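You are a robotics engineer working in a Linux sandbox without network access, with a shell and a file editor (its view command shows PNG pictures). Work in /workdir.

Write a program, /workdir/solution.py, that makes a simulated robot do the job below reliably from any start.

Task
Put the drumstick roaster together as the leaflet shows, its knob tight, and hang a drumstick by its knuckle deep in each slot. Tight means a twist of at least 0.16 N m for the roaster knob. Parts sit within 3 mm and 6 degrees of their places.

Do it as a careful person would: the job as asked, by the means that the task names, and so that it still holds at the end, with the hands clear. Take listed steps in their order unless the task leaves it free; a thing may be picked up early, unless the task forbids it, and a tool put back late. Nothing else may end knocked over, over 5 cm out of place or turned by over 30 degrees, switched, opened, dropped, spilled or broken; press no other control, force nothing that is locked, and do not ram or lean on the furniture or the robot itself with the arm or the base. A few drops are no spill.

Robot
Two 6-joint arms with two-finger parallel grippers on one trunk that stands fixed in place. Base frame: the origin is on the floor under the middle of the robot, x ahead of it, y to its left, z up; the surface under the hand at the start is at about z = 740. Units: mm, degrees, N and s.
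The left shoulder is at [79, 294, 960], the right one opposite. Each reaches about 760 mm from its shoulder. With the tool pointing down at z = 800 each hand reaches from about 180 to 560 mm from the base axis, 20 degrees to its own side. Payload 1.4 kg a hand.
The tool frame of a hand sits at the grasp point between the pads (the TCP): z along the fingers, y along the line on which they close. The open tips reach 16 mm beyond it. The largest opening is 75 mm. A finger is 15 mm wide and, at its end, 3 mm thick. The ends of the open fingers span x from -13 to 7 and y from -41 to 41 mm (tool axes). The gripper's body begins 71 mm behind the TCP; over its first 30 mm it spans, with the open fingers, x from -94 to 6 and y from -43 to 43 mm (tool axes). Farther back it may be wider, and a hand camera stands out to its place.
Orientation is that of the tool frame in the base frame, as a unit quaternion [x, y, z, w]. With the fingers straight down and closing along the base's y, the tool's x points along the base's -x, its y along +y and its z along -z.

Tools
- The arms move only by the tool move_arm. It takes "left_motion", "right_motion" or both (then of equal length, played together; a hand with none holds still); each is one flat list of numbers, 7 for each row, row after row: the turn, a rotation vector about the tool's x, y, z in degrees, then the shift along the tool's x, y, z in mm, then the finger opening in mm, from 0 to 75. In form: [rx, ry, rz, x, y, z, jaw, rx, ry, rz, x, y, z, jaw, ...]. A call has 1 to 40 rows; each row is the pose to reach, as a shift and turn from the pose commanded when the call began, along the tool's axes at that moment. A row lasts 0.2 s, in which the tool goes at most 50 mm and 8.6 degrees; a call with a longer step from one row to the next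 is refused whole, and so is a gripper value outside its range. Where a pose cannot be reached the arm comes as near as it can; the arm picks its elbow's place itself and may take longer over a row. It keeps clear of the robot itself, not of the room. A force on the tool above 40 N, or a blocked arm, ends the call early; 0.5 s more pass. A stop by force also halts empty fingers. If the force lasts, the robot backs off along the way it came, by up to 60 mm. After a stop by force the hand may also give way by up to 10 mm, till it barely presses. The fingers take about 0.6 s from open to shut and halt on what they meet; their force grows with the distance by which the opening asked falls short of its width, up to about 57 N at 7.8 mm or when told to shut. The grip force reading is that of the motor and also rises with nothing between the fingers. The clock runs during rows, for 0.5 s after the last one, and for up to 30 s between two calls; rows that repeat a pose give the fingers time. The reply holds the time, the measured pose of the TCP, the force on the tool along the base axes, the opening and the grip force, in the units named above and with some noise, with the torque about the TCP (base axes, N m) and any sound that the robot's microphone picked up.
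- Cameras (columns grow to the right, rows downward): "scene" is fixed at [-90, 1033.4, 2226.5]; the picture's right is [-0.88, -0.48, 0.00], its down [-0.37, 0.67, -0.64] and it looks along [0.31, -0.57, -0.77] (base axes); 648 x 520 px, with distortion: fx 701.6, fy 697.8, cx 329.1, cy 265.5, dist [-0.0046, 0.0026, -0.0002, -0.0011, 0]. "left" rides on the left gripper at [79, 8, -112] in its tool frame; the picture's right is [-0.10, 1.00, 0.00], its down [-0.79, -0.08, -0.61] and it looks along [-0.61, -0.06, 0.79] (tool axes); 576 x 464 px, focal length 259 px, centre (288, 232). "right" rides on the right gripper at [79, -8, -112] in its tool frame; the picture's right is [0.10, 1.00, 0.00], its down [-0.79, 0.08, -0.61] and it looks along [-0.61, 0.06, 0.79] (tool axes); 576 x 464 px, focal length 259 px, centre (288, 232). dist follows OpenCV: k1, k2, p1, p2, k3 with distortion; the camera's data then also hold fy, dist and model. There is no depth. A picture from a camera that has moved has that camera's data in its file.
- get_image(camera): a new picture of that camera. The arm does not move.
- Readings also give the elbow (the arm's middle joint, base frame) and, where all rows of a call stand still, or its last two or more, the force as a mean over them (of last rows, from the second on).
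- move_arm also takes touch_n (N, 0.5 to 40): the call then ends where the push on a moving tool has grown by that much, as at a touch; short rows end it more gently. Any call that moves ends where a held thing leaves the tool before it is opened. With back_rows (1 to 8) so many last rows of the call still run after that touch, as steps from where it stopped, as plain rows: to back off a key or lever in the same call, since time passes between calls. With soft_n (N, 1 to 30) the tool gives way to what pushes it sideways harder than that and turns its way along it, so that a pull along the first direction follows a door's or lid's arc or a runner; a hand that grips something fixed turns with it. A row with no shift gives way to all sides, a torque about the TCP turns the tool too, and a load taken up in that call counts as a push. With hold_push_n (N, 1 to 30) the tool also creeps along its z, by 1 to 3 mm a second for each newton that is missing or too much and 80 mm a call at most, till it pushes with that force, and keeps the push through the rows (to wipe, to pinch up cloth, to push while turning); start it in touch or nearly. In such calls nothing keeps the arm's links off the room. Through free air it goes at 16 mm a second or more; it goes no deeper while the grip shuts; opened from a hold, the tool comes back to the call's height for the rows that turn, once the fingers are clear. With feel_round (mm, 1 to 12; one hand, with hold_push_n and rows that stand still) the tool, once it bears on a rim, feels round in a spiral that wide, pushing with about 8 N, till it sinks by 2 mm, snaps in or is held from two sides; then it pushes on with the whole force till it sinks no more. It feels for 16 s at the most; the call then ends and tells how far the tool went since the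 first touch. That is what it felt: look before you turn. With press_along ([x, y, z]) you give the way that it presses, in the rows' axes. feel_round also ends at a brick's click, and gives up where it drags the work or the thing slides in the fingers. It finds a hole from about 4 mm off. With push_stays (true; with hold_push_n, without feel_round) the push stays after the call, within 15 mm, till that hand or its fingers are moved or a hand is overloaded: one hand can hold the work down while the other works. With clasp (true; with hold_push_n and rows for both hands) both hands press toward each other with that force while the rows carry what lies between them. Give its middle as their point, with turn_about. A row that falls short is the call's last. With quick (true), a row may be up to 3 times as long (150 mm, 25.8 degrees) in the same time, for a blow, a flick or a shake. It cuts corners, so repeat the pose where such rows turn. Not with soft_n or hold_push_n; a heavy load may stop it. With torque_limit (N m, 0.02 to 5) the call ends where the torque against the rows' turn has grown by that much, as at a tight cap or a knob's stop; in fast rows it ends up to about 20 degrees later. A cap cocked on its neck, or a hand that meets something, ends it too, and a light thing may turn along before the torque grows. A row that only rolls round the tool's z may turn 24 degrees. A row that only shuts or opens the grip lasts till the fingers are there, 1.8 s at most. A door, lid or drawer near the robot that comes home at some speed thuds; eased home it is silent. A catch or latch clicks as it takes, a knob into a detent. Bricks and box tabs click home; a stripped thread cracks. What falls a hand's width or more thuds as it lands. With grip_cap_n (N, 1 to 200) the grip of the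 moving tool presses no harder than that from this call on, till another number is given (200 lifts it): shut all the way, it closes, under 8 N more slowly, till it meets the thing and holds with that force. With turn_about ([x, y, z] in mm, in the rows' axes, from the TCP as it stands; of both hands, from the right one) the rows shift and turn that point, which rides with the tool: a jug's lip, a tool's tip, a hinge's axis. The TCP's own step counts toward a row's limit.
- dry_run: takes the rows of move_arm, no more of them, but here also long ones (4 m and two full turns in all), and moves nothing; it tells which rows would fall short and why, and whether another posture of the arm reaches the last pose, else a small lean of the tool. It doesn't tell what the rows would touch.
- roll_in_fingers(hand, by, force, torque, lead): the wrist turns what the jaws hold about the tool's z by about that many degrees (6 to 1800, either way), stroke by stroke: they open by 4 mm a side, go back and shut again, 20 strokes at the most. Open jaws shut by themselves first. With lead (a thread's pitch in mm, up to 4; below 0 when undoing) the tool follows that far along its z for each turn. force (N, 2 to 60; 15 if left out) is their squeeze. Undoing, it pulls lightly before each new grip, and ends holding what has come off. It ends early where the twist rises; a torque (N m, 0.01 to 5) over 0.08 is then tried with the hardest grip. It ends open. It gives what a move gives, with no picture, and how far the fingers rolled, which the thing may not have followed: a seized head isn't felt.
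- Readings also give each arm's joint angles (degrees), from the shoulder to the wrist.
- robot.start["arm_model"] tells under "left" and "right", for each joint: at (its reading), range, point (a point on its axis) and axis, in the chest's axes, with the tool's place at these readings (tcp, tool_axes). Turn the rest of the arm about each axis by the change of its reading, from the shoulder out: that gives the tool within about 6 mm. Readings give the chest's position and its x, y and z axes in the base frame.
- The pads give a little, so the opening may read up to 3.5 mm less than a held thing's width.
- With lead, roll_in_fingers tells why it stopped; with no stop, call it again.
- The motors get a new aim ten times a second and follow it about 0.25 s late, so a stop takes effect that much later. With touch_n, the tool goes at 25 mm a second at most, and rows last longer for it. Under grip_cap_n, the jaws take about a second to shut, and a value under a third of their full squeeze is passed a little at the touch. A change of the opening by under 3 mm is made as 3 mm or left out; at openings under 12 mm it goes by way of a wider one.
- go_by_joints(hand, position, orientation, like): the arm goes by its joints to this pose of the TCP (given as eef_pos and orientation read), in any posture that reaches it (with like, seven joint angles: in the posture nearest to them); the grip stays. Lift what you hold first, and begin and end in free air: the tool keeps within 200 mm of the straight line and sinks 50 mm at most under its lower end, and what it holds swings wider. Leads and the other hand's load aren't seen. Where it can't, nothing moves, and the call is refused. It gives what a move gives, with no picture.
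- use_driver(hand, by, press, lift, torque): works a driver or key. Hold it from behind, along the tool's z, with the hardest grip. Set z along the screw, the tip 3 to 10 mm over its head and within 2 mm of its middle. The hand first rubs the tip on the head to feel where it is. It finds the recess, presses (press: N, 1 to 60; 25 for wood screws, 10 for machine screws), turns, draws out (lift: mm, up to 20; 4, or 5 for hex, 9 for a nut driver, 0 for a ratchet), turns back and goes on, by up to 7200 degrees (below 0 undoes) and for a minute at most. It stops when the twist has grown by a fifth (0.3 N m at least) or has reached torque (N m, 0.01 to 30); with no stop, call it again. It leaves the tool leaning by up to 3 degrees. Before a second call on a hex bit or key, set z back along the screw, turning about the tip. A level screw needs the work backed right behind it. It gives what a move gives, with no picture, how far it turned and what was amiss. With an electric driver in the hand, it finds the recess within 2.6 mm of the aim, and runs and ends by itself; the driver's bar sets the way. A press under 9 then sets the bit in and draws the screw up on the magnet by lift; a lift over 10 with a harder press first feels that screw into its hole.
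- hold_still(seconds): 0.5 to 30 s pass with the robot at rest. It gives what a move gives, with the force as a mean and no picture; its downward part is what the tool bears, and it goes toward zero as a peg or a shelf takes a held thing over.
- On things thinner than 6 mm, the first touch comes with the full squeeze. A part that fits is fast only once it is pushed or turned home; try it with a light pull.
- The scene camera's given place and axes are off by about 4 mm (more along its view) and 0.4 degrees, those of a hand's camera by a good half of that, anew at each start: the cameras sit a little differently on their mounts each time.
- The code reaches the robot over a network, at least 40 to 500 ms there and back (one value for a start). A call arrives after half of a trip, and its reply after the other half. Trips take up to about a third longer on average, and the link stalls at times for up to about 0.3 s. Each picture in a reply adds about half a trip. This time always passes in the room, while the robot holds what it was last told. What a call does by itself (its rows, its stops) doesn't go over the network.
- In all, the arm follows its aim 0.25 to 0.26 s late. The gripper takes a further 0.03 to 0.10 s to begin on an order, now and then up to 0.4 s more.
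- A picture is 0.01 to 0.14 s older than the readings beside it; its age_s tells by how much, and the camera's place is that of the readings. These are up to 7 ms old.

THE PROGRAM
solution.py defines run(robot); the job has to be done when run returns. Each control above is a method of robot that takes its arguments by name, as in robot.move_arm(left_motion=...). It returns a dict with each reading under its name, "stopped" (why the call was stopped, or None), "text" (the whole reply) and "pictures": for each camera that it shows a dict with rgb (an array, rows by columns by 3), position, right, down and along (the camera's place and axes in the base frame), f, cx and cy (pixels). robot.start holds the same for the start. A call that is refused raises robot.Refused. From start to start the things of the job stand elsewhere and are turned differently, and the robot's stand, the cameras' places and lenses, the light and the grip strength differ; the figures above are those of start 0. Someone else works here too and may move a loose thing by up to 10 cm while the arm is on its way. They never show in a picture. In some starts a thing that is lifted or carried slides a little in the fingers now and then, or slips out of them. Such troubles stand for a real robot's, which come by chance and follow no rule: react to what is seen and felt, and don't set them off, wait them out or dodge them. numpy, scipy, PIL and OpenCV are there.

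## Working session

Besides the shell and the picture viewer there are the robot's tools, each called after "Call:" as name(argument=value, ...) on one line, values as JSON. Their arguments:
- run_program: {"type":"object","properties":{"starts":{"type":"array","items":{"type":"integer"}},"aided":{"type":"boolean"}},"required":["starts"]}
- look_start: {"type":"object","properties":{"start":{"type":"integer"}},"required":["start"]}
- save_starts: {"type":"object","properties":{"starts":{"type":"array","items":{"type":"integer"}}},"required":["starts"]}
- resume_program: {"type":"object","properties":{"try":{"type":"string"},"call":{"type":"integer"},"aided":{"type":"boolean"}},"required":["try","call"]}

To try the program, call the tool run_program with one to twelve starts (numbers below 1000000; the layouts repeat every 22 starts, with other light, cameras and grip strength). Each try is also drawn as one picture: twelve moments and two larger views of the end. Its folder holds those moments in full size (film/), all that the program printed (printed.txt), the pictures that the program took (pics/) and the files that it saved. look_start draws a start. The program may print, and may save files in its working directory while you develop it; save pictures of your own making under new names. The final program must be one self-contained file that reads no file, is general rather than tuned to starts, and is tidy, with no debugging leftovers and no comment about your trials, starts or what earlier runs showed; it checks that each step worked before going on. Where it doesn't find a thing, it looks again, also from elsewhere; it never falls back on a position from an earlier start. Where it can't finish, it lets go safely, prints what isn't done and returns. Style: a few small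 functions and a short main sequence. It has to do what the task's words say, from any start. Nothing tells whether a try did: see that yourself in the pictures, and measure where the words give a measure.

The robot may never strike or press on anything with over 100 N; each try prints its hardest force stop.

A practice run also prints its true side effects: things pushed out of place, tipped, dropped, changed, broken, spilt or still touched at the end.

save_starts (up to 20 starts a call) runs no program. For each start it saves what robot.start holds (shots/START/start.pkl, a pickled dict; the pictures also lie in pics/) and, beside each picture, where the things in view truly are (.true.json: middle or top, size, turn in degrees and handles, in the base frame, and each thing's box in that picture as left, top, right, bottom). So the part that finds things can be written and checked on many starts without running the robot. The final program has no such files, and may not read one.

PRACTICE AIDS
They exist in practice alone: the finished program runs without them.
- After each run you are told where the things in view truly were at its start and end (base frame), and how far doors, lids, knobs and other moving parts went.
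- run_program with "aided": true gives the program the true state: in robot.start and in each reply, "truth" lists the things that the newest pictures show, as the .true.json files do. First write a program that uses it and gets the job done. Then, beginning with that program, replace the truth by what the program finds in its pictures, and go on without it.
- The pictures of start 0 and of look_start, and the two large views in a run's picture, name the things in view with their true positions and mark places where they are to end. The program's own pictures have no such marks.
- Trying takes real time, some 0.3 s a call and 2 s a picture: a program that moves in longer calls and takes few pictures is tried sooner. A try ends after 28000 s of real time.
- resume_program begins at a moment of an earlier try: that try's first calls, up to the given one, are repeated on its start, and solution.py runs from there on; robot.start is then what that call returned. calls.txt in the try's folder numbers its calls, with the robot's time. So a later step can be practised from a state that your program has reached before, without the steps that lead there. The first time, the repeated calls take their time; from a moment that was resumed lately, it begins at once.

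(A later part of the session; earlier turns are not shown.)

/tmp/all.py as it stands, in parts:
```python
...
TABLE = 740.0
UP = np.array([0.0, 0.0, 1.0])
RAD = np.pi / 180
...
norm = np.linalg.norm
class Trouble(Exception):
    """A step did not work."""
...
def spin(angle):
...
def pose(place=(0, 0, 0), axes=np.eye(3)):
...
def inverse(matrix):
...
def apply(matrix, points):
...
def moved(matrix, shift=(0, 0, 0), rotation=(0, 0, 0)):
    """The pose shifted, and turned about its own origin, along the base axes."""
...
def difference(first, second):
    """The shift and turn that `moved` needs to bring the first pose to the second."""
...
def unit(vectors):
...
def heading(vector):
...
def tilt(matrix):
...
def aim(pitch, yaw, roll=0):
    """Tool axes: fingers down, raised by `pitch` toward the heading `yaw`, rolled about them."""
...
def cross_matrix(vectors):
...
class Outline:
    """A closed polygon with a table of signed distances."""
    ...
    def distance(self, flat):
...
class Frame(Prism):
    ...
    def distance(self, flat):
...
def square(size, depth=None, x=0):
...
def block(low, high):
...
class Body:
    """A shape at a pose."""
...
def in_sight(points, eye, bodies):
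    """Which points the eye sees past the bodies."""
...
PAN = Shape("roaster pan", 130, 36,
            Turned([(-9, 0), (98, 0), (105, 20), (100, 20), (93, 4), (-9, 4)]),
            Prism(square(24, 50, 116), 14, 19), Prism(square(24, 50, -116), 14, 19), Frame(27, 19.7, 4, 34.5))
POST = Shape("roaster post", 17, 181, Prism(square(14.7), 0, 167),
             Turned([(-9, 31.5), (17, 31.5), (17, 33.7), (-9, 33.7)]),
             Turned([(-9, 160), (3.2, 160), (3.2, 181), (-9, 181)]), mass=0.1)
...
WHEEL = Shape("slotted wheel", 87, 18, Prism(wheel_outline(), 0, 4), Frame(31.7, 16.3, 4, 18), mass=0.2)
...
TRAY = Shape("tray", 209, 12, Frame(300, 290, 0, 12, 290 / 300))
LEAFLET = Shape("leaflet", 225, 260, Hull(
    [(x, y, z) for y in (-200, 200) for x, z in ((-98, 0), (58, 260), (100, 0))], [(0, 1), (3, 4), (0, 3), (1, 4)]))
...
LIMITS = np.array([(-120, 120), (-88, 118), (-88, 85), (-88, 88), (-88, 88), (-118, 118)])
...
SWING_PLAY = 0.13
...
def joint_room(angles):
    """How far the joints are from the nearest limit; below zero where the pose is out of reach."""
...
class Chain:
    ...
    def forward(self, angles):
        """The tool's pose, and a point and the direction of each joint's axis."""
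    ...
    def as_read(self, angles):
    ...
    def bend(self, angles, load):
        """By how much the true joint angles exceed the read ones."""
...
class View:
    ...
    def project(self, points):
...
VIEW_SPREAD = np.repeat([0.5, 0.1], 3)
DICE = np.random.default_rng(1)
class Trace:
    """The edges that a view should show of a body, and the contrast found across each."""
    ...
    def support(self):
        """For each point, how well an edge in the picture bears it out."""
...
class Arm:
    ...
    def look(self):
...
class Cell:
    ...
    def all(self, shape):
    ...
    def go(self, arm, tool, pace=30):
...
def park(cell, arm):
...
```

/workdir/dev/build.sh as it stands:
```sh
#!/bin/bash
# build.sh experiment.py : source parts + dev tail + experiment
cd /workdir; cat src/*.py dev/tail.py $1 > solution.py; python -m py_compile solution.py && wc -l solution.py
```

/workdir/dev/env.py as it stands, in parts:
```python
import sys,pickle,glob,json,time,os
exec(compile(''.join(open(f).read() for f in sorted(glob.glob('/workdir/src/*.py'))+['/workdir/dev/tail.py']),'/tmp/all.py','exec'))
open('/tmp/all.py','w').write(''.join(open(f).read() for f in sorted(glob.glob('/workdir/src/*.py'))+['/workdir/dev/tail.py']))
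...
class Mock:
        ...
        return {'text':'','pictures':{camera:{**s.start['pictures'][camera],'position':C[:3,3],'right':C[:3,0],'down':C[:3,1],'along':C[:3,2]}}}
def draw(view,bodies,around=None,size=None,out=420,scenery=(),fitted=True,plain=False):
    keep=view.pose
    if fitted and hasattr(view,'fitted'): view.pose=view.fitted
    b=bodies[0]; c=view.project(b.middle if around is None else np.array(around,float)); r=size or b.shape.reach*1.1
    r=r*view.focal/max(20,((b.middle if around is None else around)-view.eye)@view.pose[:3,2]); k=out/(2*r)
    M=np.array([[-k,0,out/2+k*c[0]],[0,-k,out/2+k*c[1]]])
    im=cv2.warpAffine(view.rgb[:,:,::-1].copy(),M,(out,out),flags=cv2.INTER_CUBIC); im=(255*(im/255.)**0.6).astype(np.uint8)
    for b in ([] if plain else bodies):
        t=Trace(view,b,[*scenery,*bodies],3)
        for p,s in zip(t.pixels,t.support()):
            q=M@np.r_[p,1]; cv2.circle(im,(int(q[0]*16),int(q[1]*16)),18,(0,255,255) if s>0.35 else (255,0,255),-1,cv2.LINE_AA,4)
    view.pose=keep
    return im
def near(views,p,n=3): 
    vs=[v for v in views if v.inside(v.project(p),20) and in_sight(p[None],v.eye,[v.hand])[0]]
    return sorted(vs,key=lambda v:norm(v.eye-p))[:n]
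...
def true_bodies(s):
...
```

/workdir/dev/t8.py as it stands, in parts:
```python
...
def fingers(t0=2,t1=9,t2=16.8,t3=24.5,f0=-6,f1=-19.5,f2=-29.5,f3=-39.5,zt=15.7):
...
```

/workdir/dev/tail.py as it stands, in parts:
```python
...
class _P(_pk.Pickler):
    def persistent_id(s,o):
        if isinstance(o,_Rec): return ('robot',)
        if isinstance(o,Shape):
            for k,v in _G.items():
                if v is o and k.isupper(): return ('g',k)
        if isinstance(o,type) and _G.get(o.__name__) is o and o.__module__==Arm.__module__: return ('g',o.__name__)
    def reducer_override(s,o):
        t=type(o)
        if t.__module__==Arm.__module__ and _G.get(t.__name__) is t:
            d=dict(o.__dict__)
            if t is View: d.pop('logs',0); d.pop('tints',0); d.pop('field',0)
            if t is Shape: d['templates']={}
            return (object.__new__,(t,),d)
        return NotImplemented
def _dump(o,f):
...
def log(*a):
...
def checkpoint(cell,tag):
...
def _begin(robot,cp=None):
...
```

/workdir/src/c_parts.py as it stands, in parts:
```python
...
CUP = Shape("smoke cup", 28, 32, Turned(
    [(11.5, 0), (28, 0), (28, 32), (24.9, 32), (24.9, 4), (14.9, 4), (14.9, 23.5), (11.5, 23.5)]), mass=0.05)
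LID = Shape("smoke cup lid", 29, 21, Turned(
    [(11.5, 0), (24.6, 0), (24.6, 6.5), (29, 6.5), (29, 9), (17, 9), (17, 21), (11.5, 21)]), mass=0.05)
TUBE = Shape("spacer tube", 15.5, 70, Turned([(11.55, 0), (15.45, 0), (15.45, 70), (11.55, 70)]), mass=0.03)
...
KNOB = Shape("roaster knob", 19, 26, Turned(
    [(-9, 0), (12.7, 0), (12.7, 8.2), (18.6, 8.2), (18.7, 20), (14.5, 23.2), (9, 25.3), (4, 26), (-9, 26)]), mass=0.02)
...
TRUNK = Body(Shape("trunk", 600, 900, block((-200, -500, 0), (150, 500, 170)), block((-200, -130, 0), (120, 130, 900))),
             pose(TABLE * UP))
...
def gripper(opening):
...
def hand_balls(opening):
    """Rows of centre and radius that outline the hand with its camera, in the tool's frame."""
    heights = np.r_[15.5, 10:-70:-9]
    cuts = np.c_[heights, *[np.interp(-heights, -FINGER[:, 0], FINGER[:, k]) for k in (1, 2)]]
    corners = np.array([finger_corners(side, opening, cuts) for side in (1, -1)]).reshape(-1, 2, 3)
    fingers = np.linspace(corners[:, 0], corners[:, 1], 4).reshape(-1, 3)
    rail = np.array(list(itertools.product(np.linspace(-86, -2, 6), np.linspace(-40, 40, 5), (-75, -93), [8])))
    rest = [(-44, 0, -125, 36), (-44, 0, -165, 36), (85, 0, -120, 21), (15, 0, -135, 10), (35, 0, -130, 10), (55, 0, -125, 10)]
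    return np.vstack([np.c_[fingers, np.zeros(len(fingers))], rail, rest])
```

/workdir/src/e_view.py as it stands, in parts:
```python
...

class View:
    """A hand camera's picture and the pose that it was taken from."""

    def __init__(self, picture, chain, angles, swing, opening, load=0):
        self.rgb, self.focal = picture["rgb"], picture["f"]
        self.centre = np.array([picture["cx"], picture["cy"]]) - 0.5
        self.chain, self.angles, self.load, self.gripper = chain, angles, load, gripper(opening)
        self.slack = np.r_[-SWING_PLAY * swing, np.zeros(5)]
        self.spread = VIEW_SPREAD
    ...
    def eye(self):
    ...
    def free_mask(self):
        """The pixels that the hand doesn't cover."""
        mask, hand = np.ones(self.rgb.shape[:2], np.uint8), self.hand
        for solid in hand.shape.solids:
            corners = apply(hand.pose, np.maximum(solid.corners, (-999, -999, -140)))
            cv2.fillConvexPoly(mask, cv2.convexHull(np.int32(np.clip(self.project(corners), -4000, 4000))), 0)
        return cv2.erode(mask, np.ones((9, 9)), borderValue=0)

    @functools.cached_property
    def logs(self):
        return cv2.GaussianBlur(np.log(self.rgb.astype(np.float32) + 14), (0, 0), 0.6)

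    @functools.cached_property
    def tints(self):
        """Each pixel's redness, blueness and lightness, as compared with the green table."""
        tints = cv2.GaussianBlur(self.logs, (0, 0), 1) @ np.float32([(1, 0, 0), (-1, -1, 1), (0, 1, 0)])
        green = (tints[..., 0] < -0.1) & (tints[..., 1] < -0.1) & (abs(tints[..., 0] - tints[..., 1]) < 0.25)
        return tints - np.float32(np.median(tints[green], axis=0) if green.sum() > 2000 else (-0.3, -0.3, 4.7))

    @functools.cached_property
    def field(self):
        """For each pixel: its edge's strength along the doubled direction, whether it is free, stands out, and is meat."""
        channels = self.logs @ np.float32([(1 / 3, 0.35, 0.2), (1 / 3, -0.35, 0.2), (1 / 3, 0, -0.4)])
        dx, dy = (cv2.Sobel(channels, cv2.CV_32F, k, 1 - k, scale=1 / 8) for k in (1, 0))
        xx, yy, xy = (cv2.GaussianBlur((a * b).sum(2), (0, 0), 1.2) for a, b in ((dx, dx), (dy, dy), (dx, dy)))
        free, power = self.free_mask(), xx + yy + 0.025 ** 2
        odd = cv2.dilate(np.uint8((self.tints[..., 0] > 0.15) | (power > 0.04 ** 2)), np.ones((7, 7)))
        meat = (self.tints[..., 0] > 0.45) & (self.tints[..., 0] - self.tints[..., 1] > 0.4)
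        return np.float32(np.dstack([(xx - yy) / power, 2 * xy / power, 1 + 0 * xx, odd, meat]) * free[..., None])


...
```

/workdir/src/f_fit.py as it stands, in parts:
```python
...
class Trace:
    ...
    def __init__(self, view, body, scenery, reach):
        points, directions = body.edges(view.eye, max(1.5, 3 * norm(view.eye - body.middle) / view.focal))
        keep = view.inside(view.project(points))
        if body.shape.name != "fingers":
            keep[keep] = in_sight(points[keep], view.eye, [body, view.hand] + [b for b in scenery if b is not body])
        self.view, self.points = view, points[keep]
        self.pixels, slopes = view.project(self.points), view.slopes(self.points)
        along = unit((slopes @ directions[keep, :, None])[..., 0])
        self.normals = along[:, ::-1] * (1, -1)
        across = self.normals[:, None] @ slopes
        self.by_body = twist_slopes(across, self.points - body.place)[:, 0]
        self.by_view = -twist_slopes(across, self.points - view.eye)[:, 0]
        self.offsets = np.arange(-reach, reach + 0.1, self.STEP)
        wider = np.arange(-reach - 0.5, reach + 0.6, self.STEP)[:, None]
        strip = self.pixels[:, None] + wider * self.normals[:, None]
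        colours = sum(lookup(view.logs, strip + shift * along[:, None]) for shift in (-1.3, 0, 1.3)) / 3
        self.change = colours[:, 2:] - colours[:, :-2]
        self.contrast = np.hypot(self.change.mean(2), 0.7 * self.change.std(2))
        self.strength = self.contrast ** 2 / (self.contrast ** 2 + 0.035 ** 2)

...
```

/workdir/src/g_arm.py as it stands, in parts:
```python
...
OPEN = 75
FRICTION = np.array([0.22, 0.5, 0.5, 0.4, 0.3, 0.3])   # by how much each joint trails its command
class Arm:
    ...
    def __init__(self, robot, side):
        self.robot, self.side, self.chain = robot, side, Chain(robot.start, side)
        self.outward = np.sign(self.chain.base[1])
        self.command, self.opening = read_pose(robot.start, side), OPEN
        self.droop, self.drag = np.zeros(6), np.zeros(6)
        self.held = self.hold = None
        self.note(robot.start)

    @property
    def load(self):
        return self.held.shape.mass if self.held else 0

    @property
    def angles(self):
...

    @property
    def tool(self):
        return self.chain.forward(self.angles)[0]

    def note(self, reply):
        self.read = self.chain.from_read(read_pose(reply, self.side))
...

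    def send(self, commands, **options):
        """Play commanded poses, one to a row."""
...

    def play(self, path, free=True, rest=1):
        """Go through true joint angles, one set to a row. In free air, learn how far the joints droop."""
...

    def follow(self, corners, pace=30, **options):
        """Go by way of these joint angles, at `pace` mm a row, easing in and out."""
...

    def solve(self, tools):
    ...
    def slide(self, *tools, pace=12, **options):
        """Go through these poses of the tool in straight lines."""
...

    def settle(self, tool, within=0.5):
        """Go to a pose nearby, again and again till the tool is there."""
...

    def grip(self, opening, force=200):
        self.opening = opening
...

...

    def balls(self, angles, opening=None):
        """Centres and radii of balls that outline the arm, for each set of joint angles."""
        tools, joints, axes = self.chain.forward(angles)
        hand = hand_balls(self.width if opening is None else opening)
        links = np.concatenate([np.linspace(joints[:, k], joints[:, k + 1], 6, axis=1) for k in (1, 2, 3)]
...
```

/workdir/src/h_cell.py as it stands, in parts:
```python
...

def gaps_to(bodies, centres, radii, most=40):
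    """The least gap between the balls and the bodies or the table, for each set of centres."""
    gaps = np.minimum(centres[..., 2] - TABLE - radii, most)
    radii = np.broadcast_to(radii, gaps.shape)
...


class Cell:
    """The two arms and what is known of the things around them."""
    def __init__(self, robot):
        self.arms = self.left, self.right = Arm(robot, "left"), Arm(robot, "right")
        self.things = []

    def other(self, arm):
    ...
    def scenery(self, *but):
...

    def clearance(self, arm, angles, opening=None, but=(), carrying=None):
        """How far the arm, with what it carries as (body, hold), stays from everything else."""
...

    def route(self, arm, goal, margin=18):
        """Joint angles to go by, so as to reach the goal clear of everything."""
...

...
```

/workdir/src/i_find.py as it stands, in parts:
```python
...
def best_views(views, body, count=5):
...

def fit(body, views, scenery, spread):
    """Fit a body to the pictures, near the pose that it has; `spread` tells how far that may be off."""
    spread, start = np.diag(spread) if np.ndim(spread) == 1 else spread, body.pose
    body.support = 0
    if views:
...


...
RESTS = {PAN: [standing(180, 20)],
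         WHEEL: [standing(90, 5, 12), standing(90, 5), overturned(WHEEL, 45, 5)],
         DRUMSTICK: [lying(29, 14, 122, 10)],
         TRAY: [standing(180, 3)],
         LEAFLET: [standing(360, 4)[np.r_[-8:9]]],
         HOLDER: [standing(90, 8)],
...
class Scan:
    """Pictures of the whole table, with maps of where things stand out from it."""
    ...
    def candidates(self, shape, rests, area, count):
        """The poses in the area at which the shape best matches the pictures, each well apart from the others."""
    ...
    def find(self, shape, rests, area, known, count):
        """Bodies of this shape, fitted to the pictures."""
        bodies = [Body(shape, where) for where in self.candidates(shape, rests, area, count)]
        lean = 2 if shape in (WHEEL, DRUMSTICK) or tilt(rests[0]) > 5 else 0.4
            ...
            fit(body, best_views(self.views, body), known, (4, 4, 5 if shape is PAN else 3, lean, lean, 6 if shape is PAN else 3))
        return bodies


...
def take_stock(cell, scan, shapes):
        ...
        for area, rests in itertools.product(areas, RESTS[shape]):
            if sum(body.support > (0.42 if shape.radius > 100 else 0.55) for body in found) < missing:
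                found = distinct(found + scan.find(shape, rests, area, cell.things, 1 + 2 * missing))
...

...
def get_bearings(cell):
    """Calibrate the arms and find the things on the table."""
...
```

View /workdir/viz/m1.png

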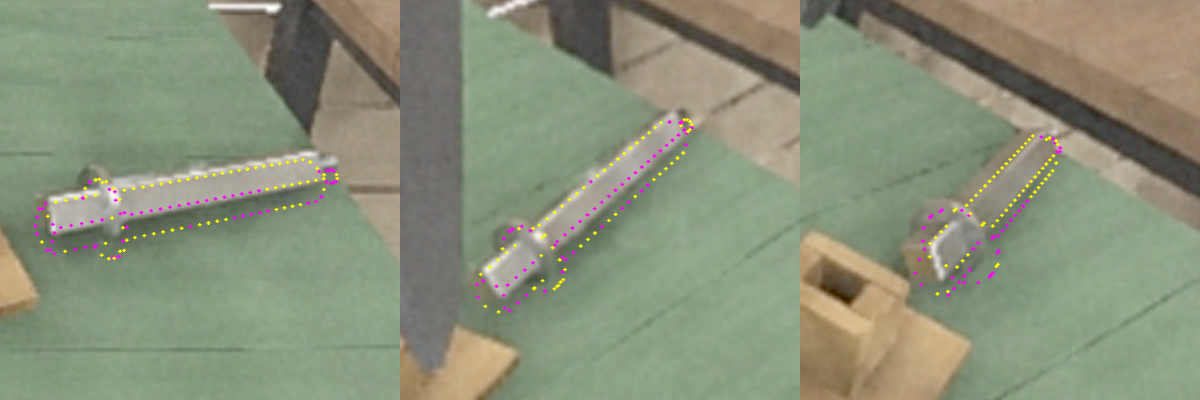

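```bash
cd /workdir; python - <<'E'
s=open('src/e_view.py').read()
a=s.index("    @functools.cached_property\n    def tints"); b=s.index("    @functools.cached_property\n    def field")
s=s[:a]+'''    @functools.cached_property
    def table_tint(self):
        tints = self.logs[::2, ::2] @ TINTS
        green = (tints < -0.1).all(2) & (abs(tints[..., 0] - tints[..., 1]) < 0.25)
        return np.float32(np.median(tints[green], axis=0) if green.sum() > 500 else (-0.3, -0.3))

    def tints(self, logs):
        """The redness and blueness of colours, as compared with the green table."""
        return np.moveaxis(logs @ TINTS - self.table_tint, -1, 0)

'''+s[b:]
s=s.replace('''        odd = cv2.dilate(np.uint8((self.tints[..., 0] > 0.15) |''','''        red, blue = self.tints(cv2.GaussianBlur(self.logs, (0, 0), 1))
        odd = cv2.dilate(np.uint8((red > 0.15) |''')
s=s.replace("(self.tints[..., 0] > 0.45) & (self.tints[..., 0] - self.tints[..., 1] > 0.4)","(red > 0.45) & (red - blue > 0.4)")
s=s.replace('''class View:''','''TINTS = np.float32([(1, 0), (-1, -1), (0, 1)])


class View:''')
open('src/e_view.py','w').write(s)
s=open('src/f_fit.py').read()
s=s.replace('''        self.contrast = np.hypot(self.change.mean(2), 0.7 * self.change.std(2))
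''','''        off_table = maximum_filter(view.tints(colours[:, 1:-1])[0], (1, 9)) if len(colours) else 0
        self.contrast = np.hypot(self.change.mean(2), 0.7 * self.change.std(2)) * np.clip(off_table / 0.1 - 0.4, 0.1, 1)
''')
open('src/f_fit.py','w').write(s)
s=open('src/i_find.py').read()
s=s.replace('''    """Fit a body to the pictures, near the pose that it has; `spread` tells how far that may be off."""
    spread, start = np.diag(spread) if np.ndim(spread) == 1 else spread, body.pose
''','''    """Fit a body to the pictures, near the pose that it has; `spread` tells how far that may be off."""
    spread, start = own_spread(body, *spread) if np.ndim(spread) == 1 else spread, body.pose
''')
s=s.replace('''def fit(body''','''def own_spread(body, aside, up, lean, twist):
    """The spread of a pose that may be off sideways and in height, and turned across and about the body's axis."""
    about_middle = np.block([[np.eye(3), cross_matrix(body.middle - body.place) * RAD], [np.zeros((3, 3)), np.eye(3)]])
    return about_middle @ block_diag(np.diag([aside, aside, up]), body.pose[:3, :3] * (lean, lean, twist))


def fit(body''')
a=s.index("        bodies = [Body(shape, where) for"); b=s.index("        return bodies\n")
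s=s[:a]+'''        poses, flat = self.candidates(shape, rests, area, count), 5 < tilt(rests[0]) < 175
        rolls = (0, 30, 60) if flat and shape is POST else (0,)
        bodies = [Body(shape, where @ pose(axes=spin(roll))) for where in poses for roll in rolls]
        for body in bodies:
            lean = 3 if flat else 2 if shape is WHEEL else 0.4
            fit(body, best_views(self.views, body), known, (4, 5 if shape is PAN else 2.5, lean, 3 if shape.radius > 110 else 7))
'''+s[b:]
s=s.replace("3 if shape.radius > 110 else 7","2 if shape in (TRAY, LEAFLET, WHEEL) else 7")
open('src/i_find.py','w').write(s)
s=open('dev/tail.py').read()
s=s.replace("d.pop('tints',0); ","")
open('dev/tail.py','w').write(s)
E
cd dev;  python t15.py 3 > /tmp/o1 & python t15.py 9 >/tmp/o2; wait; cat /tmp/o1 /tmp/o2;  for s in 0 2; do python t15.py $s > /tmp/o$s & done; wait; cat /tmp/o0 /tmp/o2
```

```text
roaster pan 7.5 [([568, 32, 735], 0.68)]
roaster pan 0.0 [([568, 32, 740], 0.68)]
slotted wheel 9.4 [([673, -202, 750], 0.69)]
drumstick 4.9 [([386, 498, 769], 0.74), ([534, 379, 769], 0.72), ([404, 357, 772], 0.71), ([523, 519, 768], 0.68), ([484, 251, 772], 0.68), ([608, 272, 779], 0.66), ([603, 410, 769], 0.66), ([470, 391, 772], 0.65)]
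tray 6.5 [([507, 384, 736], 0.68)]
leaflet 6.9 [([893, -32, 741], 0.73)]
post holder 5.2 [([672, -370, 740], 0.8)]
roaster knob 1.3 [([416, -239, 743], 0.74)]
spacer tube 1.4 [([499, -190, 740], 0.75)]
smoke cup 2.0 [([414, -63, 740], 0.67)]
smoke cup lid 1.5 [([499, -437, 741], 0.74)]
roaster post 20.6 [([632, -407, 757], 0.61)]
[ 330. -589.  927. -589.  927.  623.  330.  623.]
[741.9, 751.2, 772.8, 772.6, 774.3, 772.4, 774.9, 782.8, 773.1, 775.1, 739.2, 744.8, 739.8, 742.9, 740.0, 740.2, 739.7, 756.8]
[ 3.98  4.12  3.22  0.32 -0.31  0.  ]
roaster pan 8.6 [([507, -171, 735], 0.66)]
roaster pan 0.0 [([507, -171, 740], 0.66)]
slotted wheel 11.1 [([513, -414, 754], 0.75)]
drumstick 5.6 [([559, 167, 771], 0.76), ([530, 26, 770], 0.76), ([486, 157, 768], 0.74), ([400, 51, 769], 0.74), ([518, 295, 770], 0.74), ([384, 319, 771], 0.73), ([430, 189, 771], 0.71), ([357, 179, 772], 0.7)]
tray 4.9 [([458, 170, 739], 0.61)]
leaflet 7.0 [([785, -31, 739], 0.68)]
post holder 3.7 [([531, -571, 740], 0.74)]
roaster knob 1.1 [([291, -253, 742], 0.76)]
spacer tube 1.5 [([338, -564, 741], 0.68)]
smoke cup 2.6 [([325, -113, 740], 0.66)]
smoke cup lid 1.5 [([319, -450, 741], 0.76)]
roaster post 23.5 [([538, -634, 758], 0.68)]
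[ 229.49  445.79  264.39 -796.83  902.91 -778.9   868.    463.72]
[740.6, 754.3, 772.4, 771.0, 769.7, 769.8, 772.1, 772.2, 772.2, 772.2, 739.7, 742.0, 739.5, 741.0, 740.1, 739.6, 740.0, 757.5]
[ 4.51  1.76  3.25  0.14 -0.35  0.  ]
roaster pan 9.1 [([534, 23, 733], 0.56)]
roaster pan 0.0 [([534, 23, 740], 0.56)]
slotted wheel 9.8 [([548, -223, 753], 0.75)]
drumstick 5.9 [([440, 325, 773], 0.68), ([568, 339, 770], 0.66), ([425, 465, 774], 0.65), ([638, 229, 778], 0.64), ([563, 480, 770], 0.63), ([506, 354, 773], 0.63), ([640, 367, 770], 0.6), ([513, 213, 774], 0.58)]
tray 5.1 [([544, 346, 737], 0.53)]
leaflet 8.6 [([802, -93, 739], 0.67)]
post holder 4.8 [([563, -374, 738], 0.67)]
roaster knob 2.4 [([421, -205, 742], 0.68)]
spacer tube 1.5 [([362, -113, 742], 0.63)]
smoke cup 1.9 [([361, 116, 742], 0.55)]
smoke cup lid 1.2 [([419, -433, 740], 0.7)]
roaster post 5.1 [([507, -389, 736], 0.63)]
[ 285. -592.  918. -592.  918.  626.  285.  626.]
[740.3, 754.1, 771.5, 770.7, 772.9, 779.7, 770.1, 772.8, 770.7, 774.2, 737.1, 742.9, 739.1, 741.1, 740.6, 739.9, 739.8, 736.7]
[ 8.4  -0.73  0.85 -0.06 -0.65  0.  ]
roaster pan 9.4 [([544, -91, 732], 0.62)]
roaster pan 0.0 [([544, -91, 740], 0.62)]
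slotted wheel 10.7 [([528, -337, 754], 0.64)]
drumstick 4.8 [([577, 234, 771], 0.83), ([570, 370, 773], 0.82), ([501, 246, 773], 0.75), ([457, 291, 774], 0.74), ([511, 109, 772], 0.72), ([448, 429, 775], 0.72), ([386, 303, 775], 0.69), ([390, 168, 775], 0.67)]
tray 5.0 [([487, 268, 738], 0.53)]
leaflet 8.4 [([841, -104, 738], 0.6)]
post holder 5.0 [([548, -476, 739], 0.72)]
roaster knob 1.1 [([334, -281, 745], 0.67)]
spacer tube 24.2 [([691, -564, 740], 0.52)]
smoke cup 1.3 [([359, -550, 742], 0.56)]
smoke cup lid 1.1 [([385, -426, 742], 0.68)]
roaster post 88.2 [([443, -553, 741], 0.52)]
[ 260.3  -684.28  893.22 -693.07  910.22  530.65  277.3   539.44]
[740.6, 754.1, 773.2, 775.2, 774.6, 775.1, 773.2, 775.9, 775.1, 774.7, 739.6, 740.6, 738.9, 743.3, 739.9, 740.1, 740.2, 739.0]
[ 6.04  2.17  4.23  0.17 -0.47  0.  ]
```

```bash
cd /workdir; sed -i 's/0.42 if shape.radius > 100 else 0.55/0.42 if shape.radius > 100 else 0.5/' src/i_find.py; python - <<'E'
s=open('src/g_arm.py').read()
a=s.index("    def play("); b=s.index("    def follow(")
s=s[:a]+'''    def command_for(self, angles):
        """The joint angles to command, friction aside, for these true ones."""
        return angles - self.chain.bend(angles - self.chain.errors[:6], self.load) + self.droop

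    def play(self, path, free=True, **options):
        """Go through true joint angles, one set to a row. In free air, learn how far the joints droop."""
        commands, last = [], self.angles
        for angles in path:
            self.drag = np.where(abs(angles - last) > 0.015, np.sign(angles - last), self.drag)
            last = np.where(abs(angles - last) > 0.015, angles, last)
            commands.append(self.command_for(angles) + (FRICTION + np.eye(6)[0] * SWING_PLAY) * self.drag)
        self.send(self.chain.as_read(np.clip(commands + commands[-1:], *LIMITS.T)), **options)

    def shiver(self, path, sizes, **options):
        """Go through true joint angles with a shiver of these sizes, which frees the joints of their friction."""
        shiver = np.outer(sizes * (-1.0) ** np.arange(len(sizes)), FRICTION * (1, 1, -1, 1, 1, 1))
        commands = np.array([self.command_for(angles) for angles in path]) + shiver
        self.drag = np.zeros(6)
        self.send(self.chain.as_read(np.clip(commands, *LIMITS.T)), **options)

'''+s[b:]
a=s.index("    def settle("); b=s.index("    def grip(")
s=s[:a]+'''    def settle(self, tool):
        """Go exactly to a pose nearby, and learn how far the joints droop there."""
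        angles = self.solve(tool)
        if norm(difference(self.tool, tool)) > 6:
            self.slide(tool)
        self.shiver([angles] * 12, np.r_[np.linspace(4, 1, 10), 0, 0])
        self.droop = self.droop + 0.6 * (angles - self.angles)

'''+s[b:]
s=s.replace('''    def play(self, path, free=True, **options):
        """Go through true joint angles, one set to a row. In free air, learn how far the joints droop."""''','''    def play(self, path, **options):
        """Go through true joint angles, one set to a row."""''')
s=s.replace('''    def note(self''','''    @property
    def hand(self):
        return Body(gripper(self.width), self.tool)

    def note(self''')
open('src/g_arm.py','w').write(s)
s=open('src/h_cell.py').read()
a=s.index("    def clearance("); b=s.index("    def route(")
s=s[:a]+'''    def room(self, arm, angles, opening=None, but=()):
        """How far the arm stays from the things, for each set of joint angles."""
        return gaps_to(self.scenery(*but) + [TRUNK], *arm.balls(angles, opening))

    def clearance(self, arm, angles):
        """How far the arm, with what it carries, stays from the things and the other arm."""
        gaps, other = [self.room(arm, angles, but=[arm.held])], self.other(arm)
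        (centres, radii), (others, widths) = arm.balls(angles, coarse=True), other.balls(other.angles[None], coarse=True)
        gaps.append((norm(centres[:, :, None] - others[0], axis=-1) - radii[:, None] - widths).min((1, 2)) - 15)
        if arm.held:
            skin = apply(arm.chain.forward(angles)[0] @ arm.hold, arm.held.shape.skin)
            gaps.append(gaps_to(self.scenery(arm.held) + [TRUNK, other.hand], skin, 0))
        return np.min(gaps, axis=0)

'''+s[b:]
s=s.replace("self.things = []\n","self.things, self.scan = [], None\n")
open('src/h_cell.py','w').write(s)
s=open('src/g_arm.py').read()
s=s.replace('''    def balls(self, angles, opening=None):''','''    def balls(self, angles, opening=None, coarse=False):''')
s=s.replace("hand = hand_balls(self.width if opening is None else opening)","hand = COARSE_HAND if coarse else hand_balls(self.width if opening is None else opening)")
open('src/g_arm.py','w').write(s)
s=open('src/c_parts.py').read()
s=s.rstrip('\n')+'''


COARSE_HAND = np.array([(-5, 0, -12, 52), (-42, 0, -75, 75), (-44, 0, -150, 45), (75, 0, -120, 35), (20, 0, -130, 20)])


'''
open('src/c_parts.py','w').write(s)
E
cat > src/j_grip.py <<'E'
# ---------------------------------------------------------------- choosing grips

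# For each part: in how many ways round it may be gripped, its width there, and the heights at which to grip it.
GRIPS = {PAN: (4, 27, (24,)), POST: (4, 14.7, (105, 125, 145)), CUP: (24, 56, (16, 21)), LID: (24, 34, (16, 18)),
         TUBE: (24, 31, (35, 52)), WHEEL: (4, 31.7, (14, 16.5)), KNOB: (24, 37.2, (14,))}
PAD = 8      # how far beyond the TCP a part touches the pads
BACK = 60    # how far back the hand comes from


def ajar(shape):
    """The opening with which the fingers pass round a part."""
    return min(GRIPS[shape][1] + 22, OPEN)


@functools.cache
def grips(shape):
    """Poses of the tool in the part's frame, by kind of grip and by the way round."""
    ways, width, heights = GRIPS[shape]
    axes = aim(np.arange(-172.5, 181, 7.5)[:, None], np.arange(ways) * 360 / ways)
    tools = np.vstack([pose(UP * height - PAD * axes[..., 2], axes) for height in heights])
    balls = hand_balls(width + 4)
    gaps = [(shape.distance(apply(tool, balls[:, :3])) - balls[:, 3]) for tool in tools[:, 0]]
    return tools[[gap.min() > 1.2 and gap[balls[:, 3] > 0].min() > 4 for gap in gaps]]


def grip_costs(cell, arm, body, tools, rise):
    """What speaks against each pose of the tool, for a hand that leaves it both backward and upward."""
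    stops = arm.chain.solve(np.stack([tools, tools @ pose(-BACK * UP), moved(tools, rise * UP)]))
    joints, costs = joint_room(stops - arm.chain.errors[:6]).min(0), np.full(tools.shape[:-2], np.inf)
    good = (joints > 3) & (tools[..., 2, 2] < 0.1)
    if good.any():
        gaps = cell.room(arm, stops[:2, good].reshape(-1, 6), ajar(body.shape), [body]).reshape(2, -1).min(0)
        stretch = np.exp((-stops[..., good, 2].min(0) - 60) / 8)
        lean = 1 + tools[good][:, 2, 2]
        costs[good] = np.where(gaps > 3, 8 / joints[good] + 8 / np.maximum(gaps, 3) + stretch + lean, np.inf)
    return costs


def best_grips(cell, body, where, rise=30, drops=(0,)):
    """For each arm and kind of grip on the body at this pose: the least cost, and the tool's pose for it."""
    tools = np.concatenate([moved(where @ grips(body.shape), drop * UP) for drop in drops], 1)
    drop = np.repeat(drops, GRIPS[body.shape][0])
    costs = np.array([grip_costs(cell, arm, body, tools, (rise - drop)[:, None]) + drop / 25 for arm in cell.arms])
    return costs.min(2), tools[np.arange(len(tools)), costs.argmin(2)]


def free_spots(cell, body, count=3):
    """Bare spots within easy reach, where there is the most room."""
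    spots = cell.scan.spots[(cell.scan.cells % 5 == 0).all(1)]
    room = np.minimum(gaps_to(cell.scenery(body), spots[:, None] + UP * 10, 0, 130, table=False), -2 * cell.scan.top.distance(spots[:, :2]))
    worth = room - 0.4 * np.min([abs(norm(spots[:, :2] - arm.chain.base[:2], axis=1) - 370) for arm in cell.arms], axis=0)
    for _ in range(count):
        yield spots[worth.argmax()]
        worth[norm(spots - spots[worth.argmax()], axis=1) < 120] = -np.inf


def stopovers(cell, body):
    """Poses in which the body could be put down, so as to be gripped anew."""
    shape = body.shape
    rests = [rests[::max(1, len(rests) // 10)] for rests in RESTS[shape] if tilt(rests[0]) < 175]
    rests = np.vstack(rests[shape is WHEEL:][::2 if shape is POST else 1])
    poses = [moved(rest, spot) for spot in free_spots(cell, body) for rest in rests]
    return [where for where in poses if gaps_to(cell.scenery(body), apply(where, shape.skin), 0, table=False) > 15]


def plan(cell, body, goal, rise, drops=(0,)):
    """The arm and the tool's pose for gripping the body, and a stopover if that grip won't do for the goal."""
    (here, tools), there = best_grips(cell, body, body.pose), best_grips(cell, body, goal, rise, drops)[0]
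    costs, stopover = here + there, None
    if costs.min() > 10:
        poses = stopovers(cell, body)
        stops = np.array([best_grips(cell, body, where)[0] for where in poses] + [np.full(here.shape, np.inf)])
        onward = (stops + there).min((1, 2))
        onward = np.minimum(onward, ((stops[:, None] + stops).min((2, 3)) + onward).min(1) + 3)
        ways = here + stops + onward[:, None, None] + 3
        if ways.min() < costs.min():
            best = ways.min((1, 2)).argmin()
            costs, stopover = ways[best], poses[best]
    if costs.min() == np.inf:
        raise Trouble(f"no grip will do for the {body.shape.name}")
    side, kind = np.unravel_index(costs.argmin(), costs.shape)
    plan.cost = costs.min()
    return cell.arms[side], tools[side, kind], stopover


E
python - <<'E'
s=open('/workdir/src/h_cell.py').read()
s=s.replace('''def gaps_to(bodies, centres, radii, most=40):''','''def gaps_to(bodies, centres, radii, most=40, table=True):''')
s=s.replace("gaps = np.minimum(centres[..., 2] - TABLE - radii, most)","gaps = np.minimum(centres[..., 2] - TABLE * table - radii, most)")
open('/workdir/src/h_cell.py','w').write(s)
E
cat > dev/t17.py <<'E'
from env import *
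SEAT={CUP:33.7,LID:59.2,TUBE:80.2,WHEEL:150.2,KNOB:168.2}
for sh in GRIPS: print(sh.name,grips(sh).shape)
def desc(T): return '%d/%d'%(np.degrees(np.arccos(-T[2,2]))*np.sign(-T[2,0]),heading(T[:,2]))
for s in range(22):
    cell=Cell(Mock(s)); B=true_bodies(s); cell.things=list(B.values()); out=[]
    class S: pass
    cell.scan=sc=S(); sc.cells=np.indices(Scan.SIZE).reshape(2,-1).T; sc.spots=np.c_[Scan.LOW+3*sc.cells,np.full(len(sc.cells),TABLE)]; sc.top=Outline(square(620,1400,560))
    base=B[PAN].pose@pose(UP*4); t=time.time()
    for sh in (POST,CUP,LID,TUBE,WHEEL,KNOB):
        z=SEAT.get(sh,0); goal=base@pose(UP*z)
        if sh not in B: B[sh]=Body(sh,goal); cell.things.append(B[sh]); continue
        try:
            arm,tool,stop=plan(cell,B[sh],goal,50 if sh is POST else 200-z,(0,10,20,30,40,50) if sh in(CUP,LID,TUBE) else (0,))
            out.append('%s %s%s %.1f%s'%(sh.name[-4:],arm.side[0],desc(tool),plan.cost,'' if stop is None else ' STOP%d'%tilt(stop)))
        except Trouble as e: out.append(sh.name+' NONE')
        B[sh].pose=goal
    print(s,'; '.join(out),round(time.time()-t))
E
cd dev; python t17.py
```

```text
roaster pan (13, 4, 4, 4)
roaster post (107, 4, 4, 4)
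smoke cup (96, 24, 4, 4)
smoke cup lid (3, 24, 4, 4)
spacer tube (96, 24, 4, 4)
slotted wheel (26, 4, 4, 4)
roaster knob (48, 24, 4, 4)
0 post r37/5 1.4;  cup l52/-81 3.9; smoke cup lid NONE; tube r44/90 1.7; heel r44/0 2.6; knob r44/71 3.5 2
1 post r37/7 1.2;  cup r-22/-104 2.8; smoke cup lid NONE; tube r22/20 1.4; heel r22/0 1.5; knob r14/17 2.8 3
2 post r30/-55 1.0;  cup r-45/32 3.5; smoke cup lid NONE; tube r59/-10 2.9; heel r37/0 1.8; knob r37/-57 3.4 2
3  cup l52/-72 3.8; smoke cup lid NONE; tube r52/-28 1.9; knob r44/65 3.6 2
4 post r30/13 1.1;  cup r-22/-112 3.3; smoke cup lid NONE; tube r30/-46 1.5; heel r30/0 1.7; knob r22/-60 3.0 2
5 post r37/-24 1.1;  cup r-45/45 3.1; smoke cup lid NONE; tube r37/88 1.6; heel r30/0 1.7; knob r30/-66 3.1 2
6 post r30/-31 1.4;  cup r52/46 3.9; smoke cup lid NONE; tube r37/24 1.6; heel r37/1 1.9; knob r37/11 3.3 2
7 post r22/-73 1.0;  cup r-22/93 3.0; smoke cup lid NONE; tube r30/-94 1.5; heel r22/5 1.6; knob r22/-31 3.0 2
8 post r30/-22 1.0;  cup r-37/-76 3.1; smoke cup lid NONE; tube r37/-33 1.5; heel r30/0 1.7; knob r30/-57 3.1 2
9  cup r-22/127 2.8; smoke cup lid NONE; tube r30/2 1.4; heel r22/0 1.6; knob r22/85 3.1 2
10 post r37/72 1.3;  cup l52/-88 3.8; smoke cup lid NONE; tube r44/62 1.8; heel r37/-1 1.9; knob r37/-73 3.4 2
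11 post r30/7 1.1;  cup r-29/-56 3.3; smoke cup lid NONE; tube r37/-61 1.6; heel r30/0 1.8; knob r30/29 3.2 2
12 post r44/29 1.3;  cup r-29/110 3.2; smoke cup lid NONE; tube r37/-87 1.6; heel r30/-2 1.8; knob r30/-34 3.2 2
13 post r22/-16 0.9;  cup r-45/47 3.1; smoke cup lid NONE; tube r30/-39 1.5; heel r30/3 1.7; knob r30/-38 3.1 1
14 post r37/-94 1.3;  cup r52/-58 3.8; smoke cup lid NONE; tube r37/100 1.7; heel r44/0 2.0; knob r37/-90 3.4 2
15 post r22/-91 1.0;  cup r-22/129 3.2; smoke cup lid NONE; tube r30/-91 1.5; heel r30/0 1.7; knob r30/-29 3.1 2
16 post r52/-60 1.6;  cup r-22/56 3.1;  lid r0/31 6.0; tube r30/50 1.5; heel r22/10 1.6; knob r44/-43 3.5 2
17 post r30/-28 1.2;  cup r-29/106 3.7; smoke cup lid NONE; tube r30/-72 1.8; heel r30/0 1.8; knob r30/34 3.2 3
18 post r22/-64 0.9;  cup r-22/132 3.1; smoke cup lid NONE; tube r30/72 1.6; heel r22/-1 1.6; knob r22/-66 3.0 3
19 post r30/-4 1.0;  cup r-22/-110 2.7;  lid r0/37 4.6; tube r22/-55 1.5; heel r22/0 1.5; knob r14/-53 2.8 3
20 post r30/-31 1.1;  cup r-45/116 3.3; smoke cup lid NONE; tube r37/-68 1.7; heel r37/0 1.9; knob r37/29 3.4 2
21 post r44/-2 1.5;  cup r52/-37 3.9; smoke cup lid NONE; tube r44/46 1.8; heel r52/5 2.2; knob r44/-56 3.5 2
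```

```bash
cd /workdir; sed -i 's/LID: (24, 34, (16, 18))/LID: (24, 34, (18.5, 20.5))/' src/j_grip.py
sed -i 's/(85, 0, -120, 21), (15, 0, -135, 10), (35, 0, -130, 10), (55, 0, -125, 10)\]/(85, 0, -120, 23), (15, 0, -135, 14), (35, 0, -130, 14), (55, 0, -125, 14)]/' src/c_parts.py
cat > src/k_handle.py <<'E'
# ---------------------------------------------------------------- looking closely, picking up, putting down

def viewpoint(cell, arm, point, apart_from=None, count=1500):
    """A pose of the tool from which the camera sees the point from nearby, and across the line of sight given."""
    axes = aim(DICE.uniform(0, 60, count), heading(point - arm.chain.base) + DICE.uniform(-80, 80, count), DICE.uniform(-25, 25, count))
    rays = unit(np.c_[DICE.uniform(-0.3, 0.3, count), DICE.uniform(-0.3, 0.2, count), np.ones(count)])
    lengths = DICE.uniform(190, 330, count)
    seen = apply(arm.chain.mount, rays * lengths[:, None])
    tools = pose(point - (axes @ seen[..., None])[..., 0], axes)
    angles, eyes = arm.chain.solve(tools), (tools @ arm.chain.mount)[:, :3, 3]
    costs = lengths / 150 + 3 / np.maximum(joint_room(angles), 0.01) + abs(unit(eyes - point)[:, 2] - 0.45)
    if apart_from is not None:
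        costs += 2 * abs(unit((eyes - point)[:, :2]) @ unit(apart_from[:2]))
    order = np.argsort(costs)[:150]
    order = order[costs[order] < 10]
    for index in order[cell.clearance(arm, angles[order]) > 30]:
        if in_sight(point[None] + 25 * unit(eyes[index] - point), eyes[index], cell.things + [cell.other(arm).hand])[0]:
            return tools[index]
    raise Trouble(f"the {arm.side} camera can't get a view")


def check(body, least=0.4):
    if body.support < least:
        raise Trouble(f"the {body.shape.name} isn't where it was")


def feel_hold(cell, arm, spread=(2, 2, 2, 2)):
    """Find out from the hand's camera how the held thing sits in the fingers."""
    view, body = arm.look(), arm.held
    view.spread = VIEW_SPREAD / 20
    fit(body, [view], cell.scenery(body), spread)
    log('hold', body.shape.name, body.support, difference(arm.tool @ arm.hold, body.pose), arm.width); snap('hold', [view], [body], cell)
    arm.hold = inverse(arm.tool) @ body.pose


def pick(cell, arm, body, tool, force=200):
    """Look at the body again, grip it and lift it a little."""
    grip, views = inverse(body.pose) @ tool, []
    arm.grip(OPEN)
    for stop in (viewpoint(cell, arm, body.middle), tool @ pose(-BACK * UP)):
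        cell.go(arm, stop)
        views.append(arm.look())
    was = body.pose
    views[0].spread, views[1].spread = 2 * VIEW_SPREAD, VIEW_SPREAD / 20
    fit(body, views, cell.scenery(body), (3, 1.5, 0.5 if tilt(body.pose) < 3 else 2, 2))
    log('pick', body.shape.name, body.support, difference(was, body.pose)); snap('pick', views, [body], cell)
    check(body)
    tool = body.pose @ grip
    arm.grip(ajar(body.shape))
    arm.settle(tool @ pose(-35 * UP))
    arm.slide(tool, pace=8)
    log('at grip', difference(tool, arm.tool), arm.force)
    arm.grip(0, force)
    log('gripped', arm.width, difference(tool, arm.tool), arm.force)
    arm.held, arm.hold = body, inverse(arm.tool) @ moved(body.pose, tool[:3, 1] * ((arm.tool[:3, 3] - tool[:3, 3]) @ tool[:3, 1]))
    arm.slide(moved(arm.tool, 30 * UP), pace=8)
    feel_hold(cell, arm)


def release(cell, arm):
    """Open the hand and draw it back."""
    arm.grip(ajar(arm.held.shape))
    arm.held = None
    arm.slide(arm.tool @ pose(-BACK * UP))


E
cat >> dev/tail.py <<'E'
def draw(view,bodies,around=None,size=None,out=420,scenery=(),fitted=True,plain=False):
    keep=view.pose
    if fitted and hasattr(view,'fitted'): view.pose=view.fitted
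    b=bodies[0]; c=view.project(b.middle if around is None else np.array(around,float)); r=size or b.shape.reach*1.1
    r=r*view.focal/max(20,((b.middle if around is None else around)-view.eye)@view.pose[:3,2]); k=out/(2*r)
    M=np.array([[-k,0,out/2+k*c[0]],[0,-k,out/2+k*c[1]]])
    im=cv2.warpAffine(view.rgb[:,:,::-1].copy(),M,(out,out),flags=cv2.INTER_CUBIC); im=(255*(im/255.)**0.6).astype(np.uint8)
    for b in ([] if plain else bodies):
        t=Trace(view,b,[*scenery,*bodies],3)
        for p,s in zip(t.pixels,t.support()):
            q=M@np.r_[p,1]; cv2.circle(im,(int(q[0]*16),int(q[1]*16)),16,(0,255,255) if s>0.35 else (255,0,255),-1,cv2.LINE_AA,4)
    view.pose=keep
    return im
def snap(tag,views,bodies,cell,around=None,size=None):
    if _R is None: return
    _os.makedirs('snap',exist_ok=True); name=f'snap/{_R.n:04d}_{tag}'
    cv2.imwrite(name+'.jpg',np.hstack([draw(v,bodies,around,size or max(50,bodies[0].shape.reach*1.2),360,cell.scenery(*bodies)) for v in views]))
    _dump((views,bodies,cell.scenery(*bodies)),name+'.pkl')
E
python - <<'E'
s=open('/workdir/dev/env.py').read()
a=s.index('def draw('); b=s.index('def near(')
s=s[:a]+s[b:]
open('/workdir/dev/env.py','w').write(s)
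s=open('/workdir/dev/tail.py').read()
s=s.replace("            if t is Shape: d['templates']={}","            if t is Shape: d['templates']={}\n            if t is Scan: d['maps']={}\n            if t is Outline or t is Prism or t is Turned: pass")
s=s.replace("        if isinstance(o,Shape):\n","        if isinstance(o,(Shape,Body)):\n")
open('/workdir/dev/tail.py','w').write(s)
E
cat > dev/x1.py <<'E'
def show(cell):
    for b in cell.things: log('  ',b.shape.name,b.place,tilt(b.pose),heading(b.pose[:,0]),b.support)
def run(robot):
    cell=_begin(robot)
    get_bearings(cell); show(cell); checkpoint(cell,'found')
    pan=cell.all(PAN)[0]
    goal=moved(pan.pose,(-90,0,0),(0,0,50))
    for k in range(2):
        arm,tool,stop=plan(cell,pan,goal,30); log(arm.side,stop)
        f0=arm.force
        pick(cell,arm,pan,tool); log('force',f0,arm.force)
        t=pose(goal[:3,3],goal[:3,:3])@inverse(arm.hold)
        opts=[goal@pose(axes=spin(a))@inverse(arm.hold) for a in (0,)]
        arm.slide(moved(t,20*UP)); arm.settle(moved(t,15*UP)); log('droop',arm.droop); feel_hold(cell,arm)
        arm.slide(moved(t,-2*UP),pace=5); log(difference(t,arm.tool),arm.force)
        release(cell,arm); break
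    park(cell,arm)
E
dev/build.sh dev/x1.py
```

```text
1427 solution.py
```

Call:
run_program(starts=[13])

```text
start 13: the program ran to its end; ended at 139 s after 56 calls; force stops 0; side effects: none; picture: runs/013_start13/film.png
truly, at the start (base frame, mm): roaster pan middle [546.0, -181.0, 758.0], turned 95.0 degrees; roaster post middle [465.0, -395.0, 830.0], turned -106.0 degrees; smoke cup middle [388.0, -429.0, 756.0], turned 2.0 degrees; smoke cup lid middle [427.0, -539.0, 750.0], turned 2.0 degrees; spacer tube middle [416.0, -628.0, 775.0], turned -100.0 degrees; slotted wheel middle [606.0, -425.0, 761.0], turned -87.0 degrees; chicken drumstick middle [451.0, 260.0, 762.0], turned 144.0 degrees; chicken drumstick middle [516.0, 244.0, 762.0], turned -33.0 degrees; chicken drumstick middle [581.0, 228.0, 762.0], turned 140.0 degrees; chicken drumstick middle [646.0, 211.0, 762.0], turned -33.0 degrees; chicken drumstick middle [416.0, 122.0, 762.0], turned 145.0 degrees; chicken drumstick middle [481.0, 106.0, 762.0], turned -39.0 degrees; chicken drumstick middle [546.0, 90.0, 762.0], turned 148.0 degrees; chicken drumstick middle [611.0, 74.0, 762.0], turned -37.0 degrees; roaster knob middle [512.0, -649.0, 753.0], turned 142.0 degrees; post holder middle [620.0, -570.0, 759.0], turned -90.0 degrees
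truly, at the end (base frame, mm): roaster pan middle [457.0, -179.0, 758.0], turned 145.0 degrees; roaster post middle [465.0, -395.0, 830.0], turned -106.0 degrees; smoke cup middle [388.0, -429.0, 756.0], turned 2.0 degrees; smoke cup lid middle [427.0, -539.0, 750.0], turned 2.0 degrees; spacer tube middle [416.0, -628.0, 775.0], turned -100.0 degrees; slotted wheel middle [606.0, -425.0, 761.0], turned -87.0 degrees; chicken drumstick middle [451.0, 260.0, 762.0], turned 144.0 degrees; chicken drumstick middle [516.0, 244.0, 762.0], turned -33.0 degrees; chicken drumstick middle [581.0, 228.0, 762.0], turned 140.0 degrees; chicken drumstick middle [646.0, 211.0, 762.0], turned -33.0 degrees; chicken drumstick middle [416.0, 122.0, 762.0], turned 145.0 degrees; chicken drumstick middle [481.0, 106.0, 762.0], turned -39.0 degrees; chicken drumstick middle [546.0, 90.0, 762.0], turned 148.0 degrees; chicken drumstick middle [611.0, 74.0, 762.0], turned -37.0 degrees; roaster knob middle [512.0, -649.0, 753.0], turned 142.0 degrees; post holder middle [620.0, -570.0, 759.0], turned -90.0 degrees
```

```bash
cd /workdir/runs/013_start13; cat log.txt; cat > /workdir/dev/sn.py <<'E'
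import sys,glob,cv2,numpy as np
fs=[f for p in sys.argv[2:] for f in sorted(glob.glob(f'/workdir/runs/{sys.argv[1]}*/snap/{p}.jpg'))]
T=[]
for f in fs:
    im=cv2.imread(f)
    for k in range(0,im.shape[1],360):
        t=im[:,k:k+360].copy(); cv2.putText(t,f.split('/')[3][4:]+' '+f.split('/')[-1][:-4],(3,14),0,.5,(0,0,255),1); T.append(t)
n=4 if len(T)>3 else len(T)
T+=[T[0]*0]*(-len(T)%n)
cv2.imwrite('/workdir/viz/m1.png',np.vstack([np.hstack(T[i:i+n]) for i in range(0,len(T),n)]))
E
python /workdir/dev/sn.py 013 '*'
```

```text
[36 69s 62c]    roaster pan [ 549.42 -189.18  740.25] 0.62 95.59 0.63
[36 69s 62c]    slotted wheel [ 603.22 -433.51  752.63] 0.4 2.46 0.66
[36 69s 62c]    drumstick [475.89 312.01 771.03] 98.32 -97.52 0.76
[36 69s 62c]    drumstick [438.11 174.05 771.71] 98.86 -96.9 0.75
[36 69s 62c]    drumstick [607.11 276.8  770.38] 97.94 -111.31 0.75
[36 69s 62c]    drumstick [597.4    9.92 771.74] 99.67 71.6 0.75
[36 69s 62c]    drumstick [564.16 141.49 769.22] 96.84 -101.27 0.74
[36 69s 62c]    drumstick [641.92 145.05 767.61] 97.24 76.07 0.7
[36 69s 62c]    drumstick [470.2   44.32 770.25] 98.34 71.49 0.69
[36 69s 62c]    drumstick [513.22 178.66 769.22] 96.87 81.81 0.68
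[36 69s 62c]    tray [540.28 158.94 739.96] 0.76 75.0 0.62
[36 69s 62c]    leaflet [ 890.56 -178.62  740.06] 0.32 -7.67 0.73
[36 69s 62c]    post holder [ 616.32 -579.18  739.05] 0.16 89.17 0.75
[36 69s 62c]    roaster knob [ 507.01 -656.14  740.46] 0.12 -0.0 0.73
[36 69s 62c]    spacer tube [ 412.54 -634.67  739.98] 0.13 -0.0 0.71
[36 69s 62c]    smoke cup [ 388.05 -434.11  739.69] 0.11 -0.03 0.63
[36 69s 62c]    smoke cup lid [ 424.22 -545.32  740.25] 0.15 -0.01 0.72
[36 69s 62c]    roaster post [ 465.5  -401.55  738.25] 0.23 -14.4 0.61
[36 69s 62c] CHECKPOINT found call 36
[36 69s 62c] right None
[41 108s 63c] pick roaster pan 0.58 [-0.16  0.19  0.58 -0.09  0.07 -0.05]
[45 117s 63c] at grip [ 3.45  0.35  2.43 -0.08 -0.45 -0.03] [-2.  -0.7 -0.4]
[46 118s 63c] gripped 27.4 [ 4.84  0.62  2.42  0.13 -0.66 -0.7 ] [-1.8  0.5  2.3]
[48 120s 64c] hold roaster pan 0.59 [ 1.54  0.41 -0.06  0.45 -2.25  0.72] 27.0
[48 120s 64c] force [ 0.8 -0.1  0.1] [ -2.1  -0.5 -11. ]
[51 129s 64c] droop [-0.01 -1.03 -0.73  1.75 -0.29  0.01]
[52 129s 64c] hold roaster pan 0.59 [ 0.2   0.17  2.07 -0.39  0.14  0.09] 27.0
[53 131s 64c] [ 1.6   1.24  0.1   0.5  -0.08  0.02] [ 3.   1.8 -0.2]
```

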